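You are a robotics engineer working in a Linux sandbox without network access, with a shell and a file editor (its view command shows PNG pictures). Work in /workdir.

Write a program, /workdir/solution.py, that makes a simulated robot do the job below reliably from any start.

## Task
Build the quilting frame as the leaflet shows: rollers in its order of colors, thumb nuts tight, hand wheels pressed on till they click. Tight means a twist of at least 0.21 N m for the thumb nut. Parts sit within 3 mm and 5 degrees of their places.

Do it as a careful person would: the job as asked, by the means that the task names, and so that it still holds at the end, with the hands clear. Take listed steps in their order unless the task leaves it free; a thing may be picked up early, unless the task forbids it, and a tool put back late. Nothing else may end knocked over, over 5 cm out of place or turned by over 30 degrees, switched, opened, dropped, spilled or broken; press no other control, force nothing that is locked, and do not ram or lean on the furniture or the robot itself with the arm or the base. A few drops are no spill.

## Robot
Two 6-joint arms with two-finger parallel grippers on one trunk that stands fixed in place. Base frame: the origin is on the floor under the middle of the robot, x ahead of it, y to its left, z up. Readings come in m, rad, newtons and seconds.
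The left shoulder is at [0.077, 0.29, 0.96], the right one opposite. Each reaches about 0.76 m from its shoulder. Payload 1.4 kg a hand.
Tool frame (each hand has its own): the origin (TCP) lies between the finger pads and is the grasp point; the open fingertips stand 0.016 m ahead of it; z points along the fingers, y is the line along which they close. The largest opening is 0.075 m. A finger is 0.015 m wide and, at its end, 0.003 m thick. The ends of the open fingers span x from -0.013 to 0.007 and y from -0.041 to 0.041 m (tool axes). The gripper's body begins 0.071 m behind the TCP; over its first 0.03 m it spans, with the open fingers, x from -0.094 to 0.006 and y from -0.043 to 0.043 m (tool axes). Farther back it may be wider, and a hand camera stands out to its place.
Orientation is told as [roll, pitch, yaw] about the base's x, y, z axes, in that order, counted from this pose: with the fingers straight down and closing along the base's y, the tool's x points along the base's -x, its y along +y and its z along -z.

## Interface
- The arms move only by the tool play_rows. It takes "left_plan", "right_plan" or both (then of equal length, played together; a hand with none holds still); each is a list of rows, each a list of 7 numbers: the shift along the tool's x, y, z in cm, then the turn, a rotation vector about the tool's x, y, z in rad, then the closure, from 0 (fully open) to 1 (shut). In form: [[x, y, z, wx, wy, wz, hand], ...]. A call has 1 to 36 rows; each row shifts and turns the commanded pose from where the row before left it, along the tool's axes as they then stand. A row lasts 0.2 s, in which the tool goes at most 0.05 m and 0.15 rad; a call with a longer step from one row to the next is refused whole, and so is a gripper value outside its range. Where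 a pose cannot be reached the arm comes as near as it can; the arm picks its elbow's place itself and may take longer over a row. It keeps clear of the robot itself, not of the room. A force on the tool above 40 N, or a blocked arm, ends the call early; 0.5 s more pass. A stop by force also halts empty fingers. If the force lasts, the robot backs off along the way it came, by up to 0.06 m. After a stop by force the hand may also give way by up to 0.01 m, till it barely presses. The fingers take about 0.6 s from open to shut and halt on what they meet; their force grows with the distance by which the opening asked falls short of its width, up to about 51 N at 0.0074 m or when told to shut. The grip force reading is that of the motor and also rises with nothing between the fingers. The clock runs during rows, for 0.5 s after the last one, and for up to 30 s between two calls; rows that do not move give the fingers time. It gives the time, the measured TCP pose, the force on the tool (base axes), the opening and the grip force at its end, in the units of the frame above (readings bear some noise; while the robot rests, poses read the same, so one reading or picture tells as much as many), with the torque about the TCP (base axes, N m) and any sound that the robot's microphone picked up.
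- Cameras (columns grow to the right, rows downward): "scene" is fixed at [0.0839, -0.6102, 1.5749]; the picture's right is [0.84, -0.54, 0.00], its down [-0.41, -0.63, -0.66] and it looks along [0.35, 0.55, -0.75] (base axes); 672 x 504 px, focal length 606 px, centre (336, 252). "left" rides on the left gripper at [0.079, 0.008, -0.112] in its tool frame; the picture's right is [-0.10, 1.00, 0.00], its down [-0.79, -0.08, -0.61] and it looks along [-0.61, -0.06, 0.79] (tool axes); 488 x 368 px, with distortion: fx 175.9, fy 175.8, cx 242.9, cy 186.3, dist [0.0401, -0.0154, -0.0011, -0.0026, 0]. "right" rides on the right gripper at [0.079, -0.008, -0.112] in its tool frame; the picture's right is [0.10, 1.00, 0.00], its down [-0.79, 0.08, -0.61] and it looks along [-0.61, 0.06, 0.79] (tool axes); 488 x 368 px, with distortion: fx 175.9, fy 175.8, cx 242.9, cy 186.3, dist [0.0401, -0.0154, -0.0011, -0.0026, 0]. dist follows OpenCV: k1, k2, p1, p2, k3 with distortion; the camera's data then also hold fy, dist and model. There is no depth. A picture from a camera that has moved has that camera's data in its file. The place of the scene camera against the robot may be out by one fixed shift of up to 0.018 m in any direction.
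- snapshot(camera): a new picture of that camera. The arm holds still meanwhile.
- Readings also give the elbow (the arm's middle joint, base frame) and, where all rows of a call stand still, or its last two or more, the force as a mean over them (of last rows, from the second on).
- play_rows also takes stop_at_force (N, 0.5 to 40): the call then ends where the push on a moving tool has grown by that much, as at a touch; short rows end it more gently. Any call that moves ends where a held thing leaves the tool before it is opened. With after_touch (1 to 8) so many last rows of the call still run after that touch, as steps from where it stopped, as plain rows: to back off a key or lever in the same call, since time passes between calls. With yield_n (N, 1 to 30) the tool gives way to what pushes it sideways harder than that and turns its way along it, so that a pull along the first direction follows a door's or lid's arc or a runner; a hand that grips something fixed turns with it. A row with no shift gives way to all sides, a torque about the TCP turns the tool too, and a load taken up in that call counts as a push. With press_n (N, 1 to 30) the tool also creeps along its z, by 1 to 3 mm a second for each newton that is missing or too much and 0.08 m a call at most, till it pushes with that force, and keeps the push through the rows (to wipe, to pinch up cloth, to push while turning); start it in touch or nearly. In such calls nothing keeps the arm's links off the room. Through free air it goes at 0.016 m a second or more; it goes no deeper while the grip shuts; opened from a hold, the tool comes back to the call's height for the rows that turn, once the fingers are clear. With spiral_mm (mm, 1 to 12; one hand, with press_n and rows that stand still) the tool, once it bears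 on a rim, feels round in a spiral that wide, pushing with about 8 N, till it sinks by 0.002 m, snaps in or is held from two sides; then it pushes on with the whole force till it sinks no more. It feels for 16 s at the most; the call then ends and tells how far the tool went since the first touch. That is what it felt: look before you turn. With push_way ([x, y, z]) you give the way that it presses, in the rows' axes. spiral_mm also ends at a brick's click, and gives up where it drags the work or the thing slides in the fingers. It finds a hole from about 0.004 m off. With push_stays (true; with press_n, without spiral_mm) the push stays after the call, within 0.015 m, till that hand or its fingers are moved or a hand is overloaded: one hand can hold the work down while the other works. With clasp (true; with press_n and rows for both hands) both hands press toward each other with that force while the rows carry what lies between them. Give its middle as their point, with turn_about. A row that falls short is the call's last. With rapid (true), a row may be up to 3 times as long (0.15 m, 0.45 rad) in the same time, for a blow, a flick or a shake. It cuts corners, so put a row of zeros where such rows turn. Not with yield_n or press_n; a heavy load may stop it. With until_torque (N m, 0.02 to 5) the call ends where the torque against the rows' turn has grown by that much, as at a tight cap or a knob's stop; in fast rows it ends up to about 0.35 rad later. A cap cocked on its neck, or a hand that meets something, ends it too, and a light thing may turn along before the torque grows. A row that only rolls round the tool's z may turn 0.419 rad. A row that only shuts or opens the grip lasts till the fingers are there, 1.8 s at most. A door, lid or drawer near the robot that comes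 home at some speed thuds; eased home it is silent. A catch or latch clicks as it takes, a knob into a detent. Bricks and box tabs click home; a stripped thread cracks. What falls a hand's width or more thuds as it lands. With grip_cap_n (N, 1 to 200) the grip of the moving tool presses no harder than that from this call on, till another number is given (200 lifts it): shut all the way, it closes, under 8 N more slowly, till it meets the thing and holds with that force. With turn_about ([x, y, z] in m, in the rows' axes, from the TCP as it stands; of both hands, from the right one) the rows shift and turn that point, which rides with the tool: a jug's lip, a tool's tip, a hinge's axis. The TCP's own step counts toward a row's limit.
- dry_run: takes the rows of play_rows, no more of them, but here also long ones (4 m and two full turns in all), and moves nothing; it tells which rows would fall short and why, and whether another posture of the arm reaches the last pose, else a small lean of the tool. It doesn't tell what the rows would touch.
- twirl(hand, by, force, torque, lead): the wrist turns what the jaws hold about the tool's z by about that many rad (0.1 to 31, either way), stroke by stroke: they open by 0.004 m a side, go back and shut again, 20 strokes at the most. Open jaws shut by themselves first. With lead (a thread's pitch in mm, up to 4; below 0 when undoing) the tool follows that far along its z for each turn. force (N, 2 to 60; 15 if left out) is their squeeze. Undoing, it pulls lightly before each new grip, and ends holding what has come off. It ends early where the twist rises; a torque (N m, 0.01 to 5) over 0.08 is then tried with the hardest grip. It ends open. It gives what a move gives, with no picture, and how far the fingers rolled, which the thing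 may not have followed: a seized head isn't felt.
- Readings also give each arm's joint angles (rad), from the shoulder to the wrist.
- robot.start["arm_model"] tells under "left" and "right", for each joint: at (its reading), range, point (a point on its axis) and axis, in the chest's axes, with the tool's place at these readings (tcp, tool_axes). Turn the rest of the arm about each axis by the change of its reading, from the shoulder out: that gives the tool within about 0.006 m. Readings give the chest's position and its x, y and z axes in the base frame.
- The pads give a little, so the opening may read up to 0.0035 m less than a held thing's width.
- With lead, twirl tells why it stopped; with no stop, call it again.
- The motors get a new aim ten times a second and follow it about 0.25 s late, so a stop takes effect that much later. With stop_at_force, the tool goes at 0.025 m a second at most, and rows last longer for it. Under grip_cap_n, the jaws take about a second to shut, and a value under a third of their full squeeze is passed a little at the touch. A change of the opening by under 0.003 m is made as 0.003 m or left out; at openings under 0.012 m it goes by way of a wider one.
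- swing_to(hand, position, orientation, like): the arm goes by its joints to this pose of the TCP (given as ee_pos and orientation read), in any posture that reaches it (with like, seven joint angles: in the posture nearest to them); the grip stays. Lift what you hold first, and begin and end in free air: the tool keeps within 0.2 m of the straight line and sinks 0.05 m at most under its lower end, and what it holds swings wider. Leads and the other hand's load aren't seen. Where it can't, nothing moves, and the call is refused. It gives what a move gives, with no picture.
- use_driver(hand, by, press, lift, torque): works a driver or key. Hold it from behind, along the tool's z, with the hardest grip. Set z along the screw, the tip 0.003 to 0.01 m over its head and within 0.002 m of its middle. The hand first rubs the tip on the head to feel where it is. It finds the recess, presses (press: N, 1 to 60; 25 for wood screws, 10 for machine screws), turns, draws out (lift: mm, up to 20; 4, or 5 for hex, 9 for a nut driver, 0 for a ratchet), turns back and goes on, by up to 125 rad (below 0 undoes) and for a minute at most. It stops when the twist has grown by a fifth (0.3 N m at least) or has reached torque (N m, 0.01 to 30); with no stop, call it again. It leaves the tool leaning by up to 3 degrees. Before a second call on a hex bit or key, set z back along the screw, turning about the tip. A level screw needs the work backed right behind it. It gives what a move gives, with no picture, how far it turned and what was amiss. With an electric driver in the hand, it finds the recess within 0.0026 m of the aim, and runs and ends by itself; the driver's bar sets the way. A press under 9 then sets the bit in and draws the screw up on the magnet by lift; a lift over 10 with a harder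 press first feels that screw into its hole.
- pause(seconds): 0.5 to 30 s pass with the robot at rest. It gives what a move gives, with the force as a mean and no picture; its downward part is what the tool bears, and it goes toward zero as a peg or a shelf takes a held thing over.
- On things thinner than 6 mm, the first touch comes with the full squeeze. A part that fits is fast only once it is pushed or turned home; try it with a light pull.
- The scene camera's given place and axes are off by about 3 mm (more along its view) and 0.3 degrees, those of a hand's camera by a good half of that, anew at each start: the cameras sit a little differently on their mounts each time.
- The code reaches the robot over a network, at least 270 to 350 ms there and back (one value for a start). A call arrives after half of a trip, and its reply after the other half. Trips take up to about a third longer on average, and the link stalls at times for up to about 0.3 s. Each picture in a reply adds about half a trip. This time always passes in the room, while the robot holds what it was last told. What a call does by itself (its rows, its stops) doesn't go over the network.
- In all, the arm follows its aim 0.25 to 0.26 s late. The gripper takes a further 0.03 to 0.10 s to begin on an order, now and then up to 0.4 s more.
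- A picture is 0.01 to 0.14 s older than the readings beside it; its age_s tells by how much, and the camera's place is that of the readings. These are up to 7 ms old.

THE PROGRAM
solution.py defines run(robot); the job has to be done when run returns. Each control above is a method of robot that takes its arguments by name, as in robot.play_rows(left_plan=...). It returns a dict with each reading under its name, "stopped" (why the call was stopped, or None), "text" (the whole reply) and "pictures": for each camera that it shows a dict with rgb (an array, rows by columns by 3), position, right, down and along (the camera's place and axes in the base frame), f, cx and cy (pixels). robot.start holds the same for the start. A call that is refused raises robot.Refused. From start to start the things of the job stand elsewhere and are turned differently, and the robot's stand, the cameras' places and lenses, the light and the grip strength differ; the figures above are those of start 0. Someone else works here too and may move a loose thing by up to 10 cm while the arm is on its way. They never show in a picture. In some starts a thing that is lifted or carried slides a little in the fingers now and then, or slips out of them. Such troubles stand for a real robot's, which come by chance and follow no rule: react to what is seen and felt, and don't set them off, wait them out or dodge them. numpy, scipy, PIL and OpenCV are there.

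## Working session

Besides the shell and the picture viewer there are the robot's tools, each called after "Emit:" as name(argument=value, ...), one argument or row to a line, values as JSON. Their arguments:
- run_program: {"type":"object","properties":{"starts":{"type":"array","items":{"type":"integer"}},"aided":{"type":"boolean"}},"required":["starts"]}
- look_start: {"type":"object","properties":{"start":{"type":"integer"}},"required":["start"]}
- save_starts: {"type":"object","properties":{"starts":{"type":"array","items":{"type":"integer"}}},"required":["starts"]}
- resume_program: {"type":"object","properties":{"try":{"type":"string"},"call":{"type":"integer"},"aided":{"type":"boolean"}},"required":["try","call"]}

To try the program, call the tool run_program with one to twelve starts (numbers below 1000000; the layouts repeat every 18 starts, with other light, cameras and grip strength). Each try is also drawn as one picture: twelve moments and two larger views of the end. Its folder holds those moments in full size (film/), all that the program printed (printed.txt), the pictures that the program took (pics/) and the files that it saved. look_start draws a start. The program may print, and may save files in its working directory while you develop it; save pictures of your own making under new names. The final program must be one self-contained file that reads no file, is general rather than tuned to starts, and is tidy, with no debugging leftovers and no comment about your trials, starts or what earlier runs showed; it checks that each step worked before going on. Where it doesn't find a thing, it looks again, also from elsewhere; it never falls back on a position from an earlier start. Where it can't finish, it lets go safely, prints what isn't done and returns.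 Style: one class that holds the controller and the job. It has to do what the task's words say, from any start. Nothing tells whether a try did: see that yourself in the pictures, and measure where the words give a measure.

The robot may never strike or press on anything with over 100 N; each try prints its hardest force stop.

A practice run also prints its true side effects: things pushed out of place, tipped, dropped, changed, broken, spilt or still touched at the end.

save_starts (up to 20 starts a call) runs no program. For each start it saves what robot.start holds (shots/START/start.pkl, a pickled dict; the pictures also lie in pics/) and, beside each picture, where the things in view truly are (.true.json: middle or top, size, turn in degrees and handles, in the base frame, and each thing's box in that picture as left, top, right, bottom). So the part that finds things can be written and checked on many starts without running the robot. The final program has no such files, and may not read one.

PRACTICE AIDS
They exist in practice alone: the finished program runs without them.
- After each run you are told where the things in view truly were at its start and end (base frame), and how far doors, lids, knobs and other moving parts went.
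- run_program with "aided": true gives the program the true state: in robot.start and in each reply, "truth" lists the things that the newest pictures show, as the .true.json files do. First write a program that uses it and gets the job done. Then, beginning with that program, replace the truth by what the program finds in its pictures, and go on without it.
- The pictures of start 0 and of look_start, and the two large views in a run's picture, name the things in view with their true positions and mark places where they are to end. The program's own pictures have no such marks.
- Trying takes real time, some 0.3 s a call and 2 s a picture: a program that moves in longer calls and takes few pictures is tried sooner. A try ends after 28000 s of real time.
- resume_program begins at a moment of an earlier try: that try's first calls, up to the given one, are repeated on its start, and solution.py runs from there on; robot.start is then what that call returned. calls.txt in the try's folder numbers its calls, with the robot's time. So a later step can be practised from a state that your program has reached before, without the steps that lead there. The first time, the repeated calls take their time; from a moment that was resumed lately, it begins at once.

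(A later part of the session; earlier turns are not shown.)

View /workdir/v/a.png

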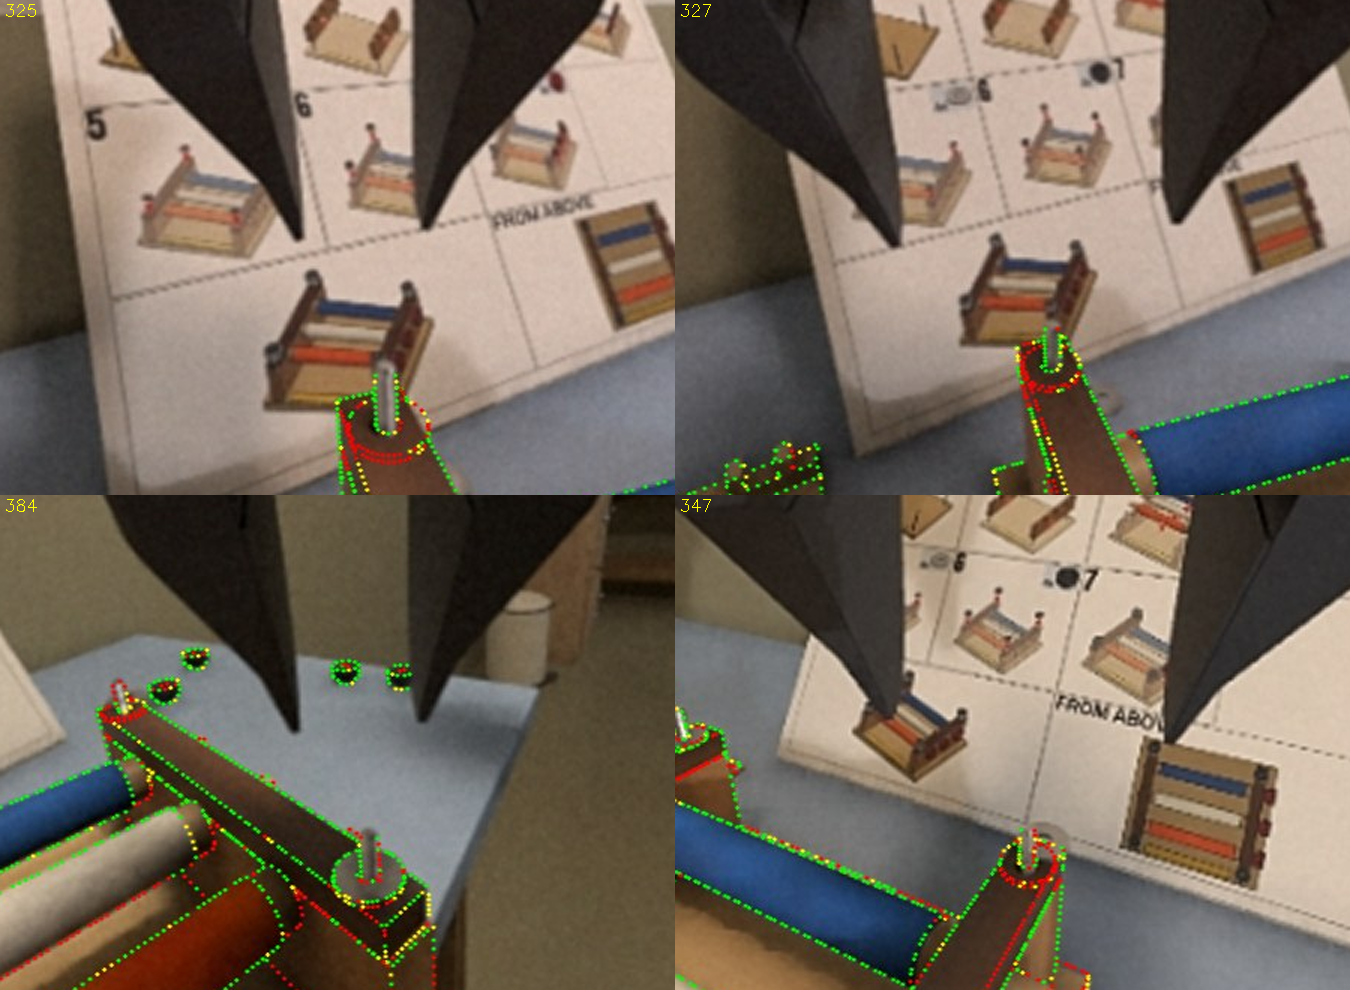

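```bash
cd /workdir && wc -l src/*.py && ls runs | tail -15
```

```text
   144 src/a_geo.py
   173 src/b_shapes.py
   233 src/c_vision.py
   191 src/d_reach.py
   214 src/e_belief.py
   208 src/f_motion.py
   172 src/g_finding.py
   266 src/h_handling.py
   151 src/i_job.py
   371 src/j_fit.py
  2123 total
028_start63
028_start64
028_start66
029_start72
029_start73
029_start74
029_start75
029_start76
029_start77
029_start78
029_start79
029_start80
029_start81
029_start82
029_start83
```

```bash
cd /workdir && cat src/a_geo.py src/b_shapes.py
```

```text
"""Builds the quilting frame: cheeks, rollers, cap rails, washers, thumb nuts and hand wheels.

Every thing is a few convex solids. Their outlines are matched to the edges in each picture, and one
Kalman filter holds the places of all things together with the errors of the arms and cameras.
Grasps and paths are chosen by inverse kinematics against a height map of what stands on the table.
"""
import itertools
from contextlib import contextmanager, suppress
from types import SimpleNamespace as Bag

import cv2
import numpy as np
from scipy.spatial import ConvexHull
from scipy.spatial.transform import Rotation

MM = 1e-3
DEG = np.pi / 180
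TABLE = 0.74
ARMS = ("left", "right")
X, Y, Z = range(3)


# ---------------------------------------------------------------- poses

def frame(R=np.eye(3), p=(0, 0, 0)):
    T = np.eye(4)
    T[:3, :3], T[:3, 3] = R, p
    return T


def shift(x, y, z):
    return frame(p=(x, y, z))


def turn(axis, angle):
    """The rotation about a coordinate axis, for one angle or an array of them."""
    T = np.tile(np.eye(4), np.shape(angle) + (1, 1))
    i, j = (axis + 1) % 3, (axis + 2) % 3
    T[..., i, i] = T[..., j, j] = np.cos(angle)
    T[..., j, i] = np.sin(angle)
    T[..., i, j] = -T[..., j, i]
    return T


def inv(T):
    return np.linalg.inv(T)


def apply(T, P):
    """Points carried by one pose, or by each of many."""
    moved = np.asarray(P) @ np.swapaxes(T[..., :3, :3], -1, -2)
    return moved + (T[:3, 3] if T.ndim == 2 else T[..., None, :3, 3])


def norm(v):
    return np.linalg.norm(v, axis=-1)


def unit(v):
    return v / np.maximum(norm(v), 1e-12)[..., None]


def nudge(T, d):
    """The pose shifted by d[:3] and turned about its own origin by the rotation vector d[3:]."""
    return frame(Rotation.from_rotvec(d[3:]).as_matrix() @ T[:3, :3], T[:3, 3] + d[:3])


def gap(A, B):
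    """The nudge that takes B to A."""
    return np.r_[A[:3, 3] - B[:3, 3], Rotation.from_matrix(A[:3, :3] @ B[:3, :3].T).as_rotvec()]


def between(A, B, count):
    """Evenly spaced poses after A, the last of them B."""
    d = gap(B, A)
    return np.array([nudge(A, d * (i + 1) / count) for i in range(count)])


def heading(T):
    return np.arctan2(T[1, 0], T[0, 0])


def spread(mm, degrees):
    """Standard deviations of a pose; each argument is one number or three."""
    return np.r_[np.ones(3) * mm * MM, np.ones(3) * degrees * DEG]


# ---------------------------------------------------------------- arms

DOWN = turn(Y, np.pi)
SHOULDER = {"left": shift(0.06, 0.3, 0), "right": shift(0.06, -0.3, 0)}
UPPER_ARM, FOREARM, WRIST, HAND = 0.264, (0.245, 0, 0.06), 0.074, (-0.044, 0, -0.1663)
JOINT_AXES = (Z, Y, Y, Y, X, Z)
JOINT_LOW = np.array([-2.583, -1.535, -1.14, -3.106, -1.535, -2.059])
JOINT_HIGH = np.array([2.583, 2.059, 1.483, -0.05, 1.535, 2.059])
BACKLASH = np.array([0.1, 0, 0, 0.04, 0.09, 0.07]) * DEG
WRIST_SAG = np.array([0, 0, 0, 0.3, 0.8, 0]) * DEG
FRICTION = np.array([0.001, 0.005, 0.003, 0.01, 0.008, 0.01])
STIFFNESS = np.array([350, 350, 350, 40, 30, 10])
STROKE = 0.075


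def links(root, angles):
    """The frames of the six joints and of the tool, for one posture or many."""
    steps = ((0, 0, 0), (0.02, 0, 0), (0, 0, UPPER_ARM), FOREARM, (0, 0, -WRIST), (0, 0, 0))
    frames = [root]
    for i, (axis, step) in enumerate(zip(JOINT_AXES, steps)):
        frames.append(frames[-1] @ shift(*step) @ turn(axis, angles[..., i]))
    return frames[1:] + [frames[-1] @ shift(*HAND) @ DOWN]


def posture(root, T, straightest=-np.pi):
    """The joint angles for tool poses; a pose out of reach gives an elbow past its limit, or the straightest asked."""
    W = inv(root) @ T @ DOWN @ inv(shift(*HAND))
    swing = np.arctan2(W[..., 1, 3], W[..., 0, 3])
    M = turn(Z, -swing) @ W
    pitch = np.arctan2(M[..., 0, 2], M[..., 2, 2])
    out, up = M[..., 0, 3] + WRIST * np.sin(pitch) - 0.02, M[..., 2, 3] + WRIST * np.cos(pitch)
    d, a, b, crook = np.hypot(out, up), UPPER_ARM, norm(FOREARM), np.arctan2(FOREARM[0], FOREARM[2])
    elbow = np.maximum(np.arccos(np.clip((d * d - a * a - b * b) / (2 * a * b), -1, 1)) - crook, straightest)
    shoulder = np.arctan2(out, up) - np.arctan2(b * np.sin(elbow + crook), a + b * np.cos(elbow + crook))
    lean, roll = np.arcsin(np.clip(-M[..., 1, 2], -1, 1)), np.arctan2(M[..., 1, 0], M[..., 1, 1])
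    return np.stack([swing, shoulder, elbow, pitch - shoulder - elbow, lean, roll], -1)


def droop(root, angles):
    """How far the hand's weight bends the wrist joints."""
    frames = links(root, angles)
    mass = (frames[-1] @ (-0.04, 0, -0.11, 1))[..., :3]
    torque = [np.sum(np.cross(mass - F[..., :3, 3], (0, 0, -8.8)) * F[..., :3, k], -1)
              for F, k in zip(frames, JOINT_AXES)]
    return WRIST_SAG * np.stack(torque, -1)


def along_pads(T, way):
    """The direction nearest to the way in which the open fingers of a tool pose slip on or off a thing."""
    return unit(way - T[:3, Y] * (T[:3, Y] @ way))


def pointing(position, yaw, tilt):
    """A tool pose with the fingers tipped forward from straight down."""
    return shift(*position) @ turn(Z, yaw) @ turn(Y, -tilt) @ DOWN


# ---------------------------------------------------------------- shapes

# The tone of each paint against the table's, and how widely it scatters.
PAINTS = {
    "table": ((0, 0, 0), (0.12, 0.03, 0.035)),
    "pine": ((0.01, 0.32, 0.58), (0.13, 0.04, 0.06)),
    "beech": ((-0.1, 0.475, 0.69), (0.17, 0.05, 0.09)),
    "walnut": ((-0.24, 0.44, 0.48), (0.11, 0.06, 0.09)),
    "tape": ((-0.04, 0.33, 1.5), (0.12, 0.06, 0.3)),
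    "zinc": ((-0.05, 0.15, 0.25), (0.08, 0.05, 0.07)),
    "black": ((-0.37, 0.11, 0.13), (0.1, 0.05, 0.07)),
    "red": ((-0.27, 1.2, 0.68), (0.12, 0.22, 0.15)),
    "orange": ((-0.28, 1.15, 2.0), (0.16, 0.22, 0.45)),
    "white": ((0.14, 0.15, 0.24), (0.09, 0.03, 0.045)),
    "blue": ((-0.26, -0.53, -0.6), (0.14, 0.14, 0.14)),
    "hole": ((-0.7, 0.55, 0.6), (0.15, 0.15, 0.25)),
    "steel": None, "unknown": None, "robot": None,
}
PAINT = {name: i for i, name in enumerate(PAINTS)}
INKS = {"orange": (-0.35, 0.77, 0.7), "white": (-0.09, 0.03, 0.09), "blue": (-0.42, -0.09, -0.27)}
COLORS = tuple(INKS)
ROUND = ("washer", "nut", "wheel")

BOARD_TOP, STUD_TOP = 0.018, 0.105
STUD_X, STUD_Y = 0.093, 0.1
CHEEK_HEIGHT, RAIL_HEIGHT, WASHER_HEIGHT, NUT_HEIGHT, WHEEL_HEIGHT = 0.055, 0.014, 0.002, 0.017, 0.018
NOTCHES, NOTCH_DEPTH = (-0.058, 0, 0.058), 0.0125
JOURNAL, LONG_END, SHORT_END = 0.006, -0.125, 0.1122
SLOTS, CRADLE_AXIS, RIB_TOP = (-0.052, 0, 0.052), 0.02, 0.015
LEAFLET_WIDTH, LEAFLET_LENGTH, LEAFLET_LEAN = 0.42, 0.304, 30 * DEG
STRIPES, STRIPE_MIDDLE = np.array([0.031, 0.0487, 0.0665]), -0.1


def hull(corners, paint):
    """A convex solid, without outline."""
    corners = np.array(corners, float)
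    shell = ConvexHull(corners)
    planes = shell.equations[np.unique(shell.equations.round(5), axis=0, return_index=True)[1]]
    centre = (corners.min(0) + corners.max(0)) / 2
    return Bag(corners=corners, faces=corners[shell.simplices], planes=planes, paint=PAINT[paint], centre=centre,
               radius=norm(corners - centre).max(), lines=np.zeros((0, 7)), lathe=None)


def line(a, b):
    """Samples of a straight edge: place, direction and length of each."""
    length = norm(b - a)
    count = int(np.ceil(length / 0.002))
    t = (np.arange(count)[:, None] + 0.5) / count
    return np.c_[a + t * (b - a), np.tile(np.r_[(b - a) / length, length / count], (count, 1))]


def box(x, y, z, paint, T=np.eye(4)):
    corners = apply(T, list(itertools.product(x, y, z)))
    solid = hull(corners, paint)
    pairs = [(i, i | bit) for i in range(8) for bit in (1, 2, 4) if not i & bit and (z[1] - z[0] > MM or i & 1)]
    solid.lines = np.vstack([line(corners[i], corners[j]) for i, j in pairs])
    return solid


def lathe(profile, paint, T=np.eye(4), rims=(0, -1)):
    """A round solid about the z axis of T, from its (height, radius) pairs."""
    def ring(z, r, count):
        a = np.arange(count) * 2 * np.pi / count
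        place, way = np.c_[r * np.cos(a), r * np.sin(a), z + 0 * a], np.c_[-np.sin(a), np.cos(a), 0 * a]
        return np.c_[apply(T, place), way @ T[:3, :3].T, np.full(count, 2 * np.pi * r / count)]

    solid = hull(np.vstack([ring(z, r * 1.004, 24)[:, :3] for z, r in profile]), paint)
    solid.lines = np.vstack([solid.lines] + [ring(*profile[i], 48) for i in rims])
    solid.lathe = T, np.vstack([line(np.r_[a, 0], np.r_[b, 0]) for a, b in zip(profile, profile[1:])])
    return solid


def rod(low, high, radius, paint, T=np.eye(4)):
    return lathe([(low, radius), (high, radius)], paint, T)


def spot(radius, x, z, paint="hole"):
    """The mouth of a bore, as a painted disc."""
    solid = lathe([(z - 0.1 * MM, radius), (z + 0.03 * MM, radius)], paint, shift(x, 0, 0), rims=(1,))
    solid.lathe = None
    return solid


def both(half, middle=0):
    return middle - half, middle + half


def skin(solids, step):
    """Points all over the surface of the solids, about a step apart."""
    points = []
    for a, b, c in np.concatenate([solid.faces for solid in solids]):
        n = int(np.ceil(2 * norm(np.array([b - a, c - a, c - b])).max() / step))
        u, v = np.triu_indices(n + 1)
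        points.append(a + u[:, None] / n * (b - a) + (n - v[:, None]) / n * (c - a))
    points = np.vstack(points)
    corners = np.vstack([solid.corners for solid in solids if len(solid.corners) < 20] + [np.zeros((0, 3))])
    return np.vstack([corners, points[np.unique(np.rint(points / step), axis=0, return_index=True)[1]]])


def make_shapes():
    """The solids of each kind of thing. Long things lie along x; a roller's origin is on its axis."""
    stud = [(BOARD_TOP, 0.0029), (STUD_TOP - 0.0025, 0.0029), (STUD_TOP - 0.0006, 0.0022), (STUD_TOP + 0.0004, 0.0006)]
    teeth = np.r_[-0.108, np.ravel([both(0.0066, x) for x in NOTCHES]), 0.108].reshape(-1, 2)
    sill = CHEEK_HEIGHT - NOTCH_DEPTH
    axle = turn(Y, 90 * DEG)
    shapes = {
        "base": [box(both(0.1124), both(0.1248), (0.005, BOARD_TOP), "pine"),
                 box((-0.1067, -0.0907), both(0.08), (BOARD_TOP, BOARD_TOP + 0.2 * MM), "tape")]
        + [lathe(stud, "steel", shift(x, y, 0), rims=()) for x in both(STUD_X) for y in both(STUD_Y)],
        "cheek": [box(both(0.108), both(0.01), (0, sill), "beech")]
        + [box(x, both(0.01), (sill, CHEEK_HEIGHT), "beech") for x in teeth]
        + [spot(0.0038, x, CHEEK_HEIGHT) for x in both(STUD_X)],
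        "rail": [box(both(0.108), both(0.01), (0, RAIL_HEIGHT), "walnut")]
        + [spot(0.0038, x, RAIL_HEIGHT) for x in both(STUD_X)],
        "washer": [rod(0, WASHER_HEIGHT, 0.011, "zinc"), spot(0.0035, 0, WASHER_HEIGHT, "unknown")],
        "nut": [rod(0, 0.006, 0.008, "black"), rod(0.006, NUT_HEIGHT, 0.0133, "black"), spot(0.0031, 0, NUT_HEIGHT)],
        "wheel": [lathe([(0, 0.009), (0.0035, 0.0138), (0.007, 0.0155), (0.015, 0.0155), (0.0178, 0.0145)], "red",
                        rims=range(5))],
        "cradle": [box(both(0.115), both(0.075), (0, 0.005), "pine")]
        + [box(both(0.005, x), both(0.075), (0.005, 0.014), "pine") for x in both(0.1)]
        + [box(both(0.005, x), both(0.003, y), (0.014, 0.023), "pine")
           for x in both(0.1) for middle in SLOTS for y in both(0.01, middle)],
        "strip": [box(both(0.105), both(0.022), (0, 0.005), "pine"),
                  box(both(0.1), both(0.0025), (0.005, RIB_TOP), "pine")],
        "leaflet": [box((0, 0.001), both(LEAFLET_WIDTH / 2), (0.003, LEAFLET_LENGTH), "white", turn(Y, LEAFLET_LEAN))],
    }
    for color in COLORS:
        shapes[color] = [rod(LONG_END, SHORT_END, JOURNAL, "pine", axle), rod(-0.0888, 0.0888, 0.0115, "pine", axle),
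                         rod(-0.0797, 0.0797, 0.0125, color, axle)]
    return shapes


def make_finger(side):
    """One finger with its slide, its pad in the plane y = 0."""
    tip = [(x, y, 0.016) for x in (-0.006, 0.007) for y in (0, 0.003)]
    knuckle = [(-0.026, 0, -0.017), (-0.02, 0.004, -0.017), (0.007, 0, -0.017), (0.007, 0.007, -0.017)]
    root = [(-0.042, 0, -0.045), (-0.078, 0, -0.06), (0.008, 0, -0.06), (0.009, 0.026, -0.058), (-0.078, 0.024, -0.06)]
    slide = list(itertools.product((-0.08, 0.005), (-0.02, 0.024), (-0.075, -0.06)))
    return [hull(np.array(part) * (1, side, 1), "robot") for part in (tip + knuckle, knuckle + root, slide)]


def resting(solids, roll):
    """The pose of a thing that lies on the table, rolled by this many degrees."""
    T = turn(X, roll * DEG)
    return shift(0, 0, -min(apply(T, solid.corners)[:, 2].min() for solid in solids)) @ T


ROLLS = {"cheek": (0, 90), "rail": (0, 90), "nut": (0, 48.5, 90, 180), "wheel": (0, 90, 180)}
SHAPES = make_shapes()
SKINS = {kind: skin(solids, 0.006) for kind, solids in SHAPES.items() if kind != "leaflet"}
SIZES = {kind: max(norm(solid.corners[:, :2]).max() for solid in solids) for kind, solids in SHAPES.items()}
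MARKS = {kind: solids[:1] for kind, solids in SHAPES.items()}
MARKS.update({color: SHAPES[color][2:] for color in COLORS}, base=SHAPES["base"][:2], nut=SHAPES["nut"][1:2],
             leaflet=[box((0.004, 0.03), both(LEAFLET_WIDTH / 2), (0.006, 0.01), "white")])
ROUGH = {kind: spread((4, 4, 4), 2 if size > 0.05 else 10) for kind, size in SIZES.items()}
ROUGH["leaflet"] = spread(22, 1.5)
LIES = {kind: [resting(solids, roll) for roll in ROLLS.get(kind, (0,))] for kind, solids in SHAPES.items()}
LIES.update(base=[np.eye(4)], leaflet=[np.eye(4)])
RESTS = {kind: [shift(0, 0, CRADLE_AXIS)] * (kind in COLORS) + [shift(0, 0, RIB_TOP)] * (kind == "washer") + poses
         for kind, poses in LIES.items()}
FINGERS = {side: make_finger(side) for side in (-1, 1)}
PALM = [box((-0.094, 0.006), both(0.043), (-0.088, -0.071), "robot"),
        rod(-0.2, -0.088, 0.03, "robot", shift(-0.044, 0, 0))]
LENS = [box(both(0.013), both(0.013, 0), (-0.026, 0), "robot", shift(0.079, 0, -0.112) @ turn(Y, -38 * DEG)),
        box((-0.02, 0.085), both(0.008), (-0.13, -0.117), "robot")]
TRUNK = [box((-0.2, 0.12), both(0.17), (0, 0.92), "robot")]
LIMBS = {1: [box(both(0.04), both(0.04), (-0.04, UPPER_ARM + 0.04), "robot")],
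         2: [box((-0.04, 0.06), both(0.045), (-0.04, 0.09), "robot"),
             box((0.03, 0.28), both(0.035), (0.025, 0.095), "robot")],
         3: [box((-0.033, 0.09), both(0.032), (-0.106, -0.04), "robot"),
             box(both(0.033), both(0.035), (-0.04, 0.033), "robot")]}
```

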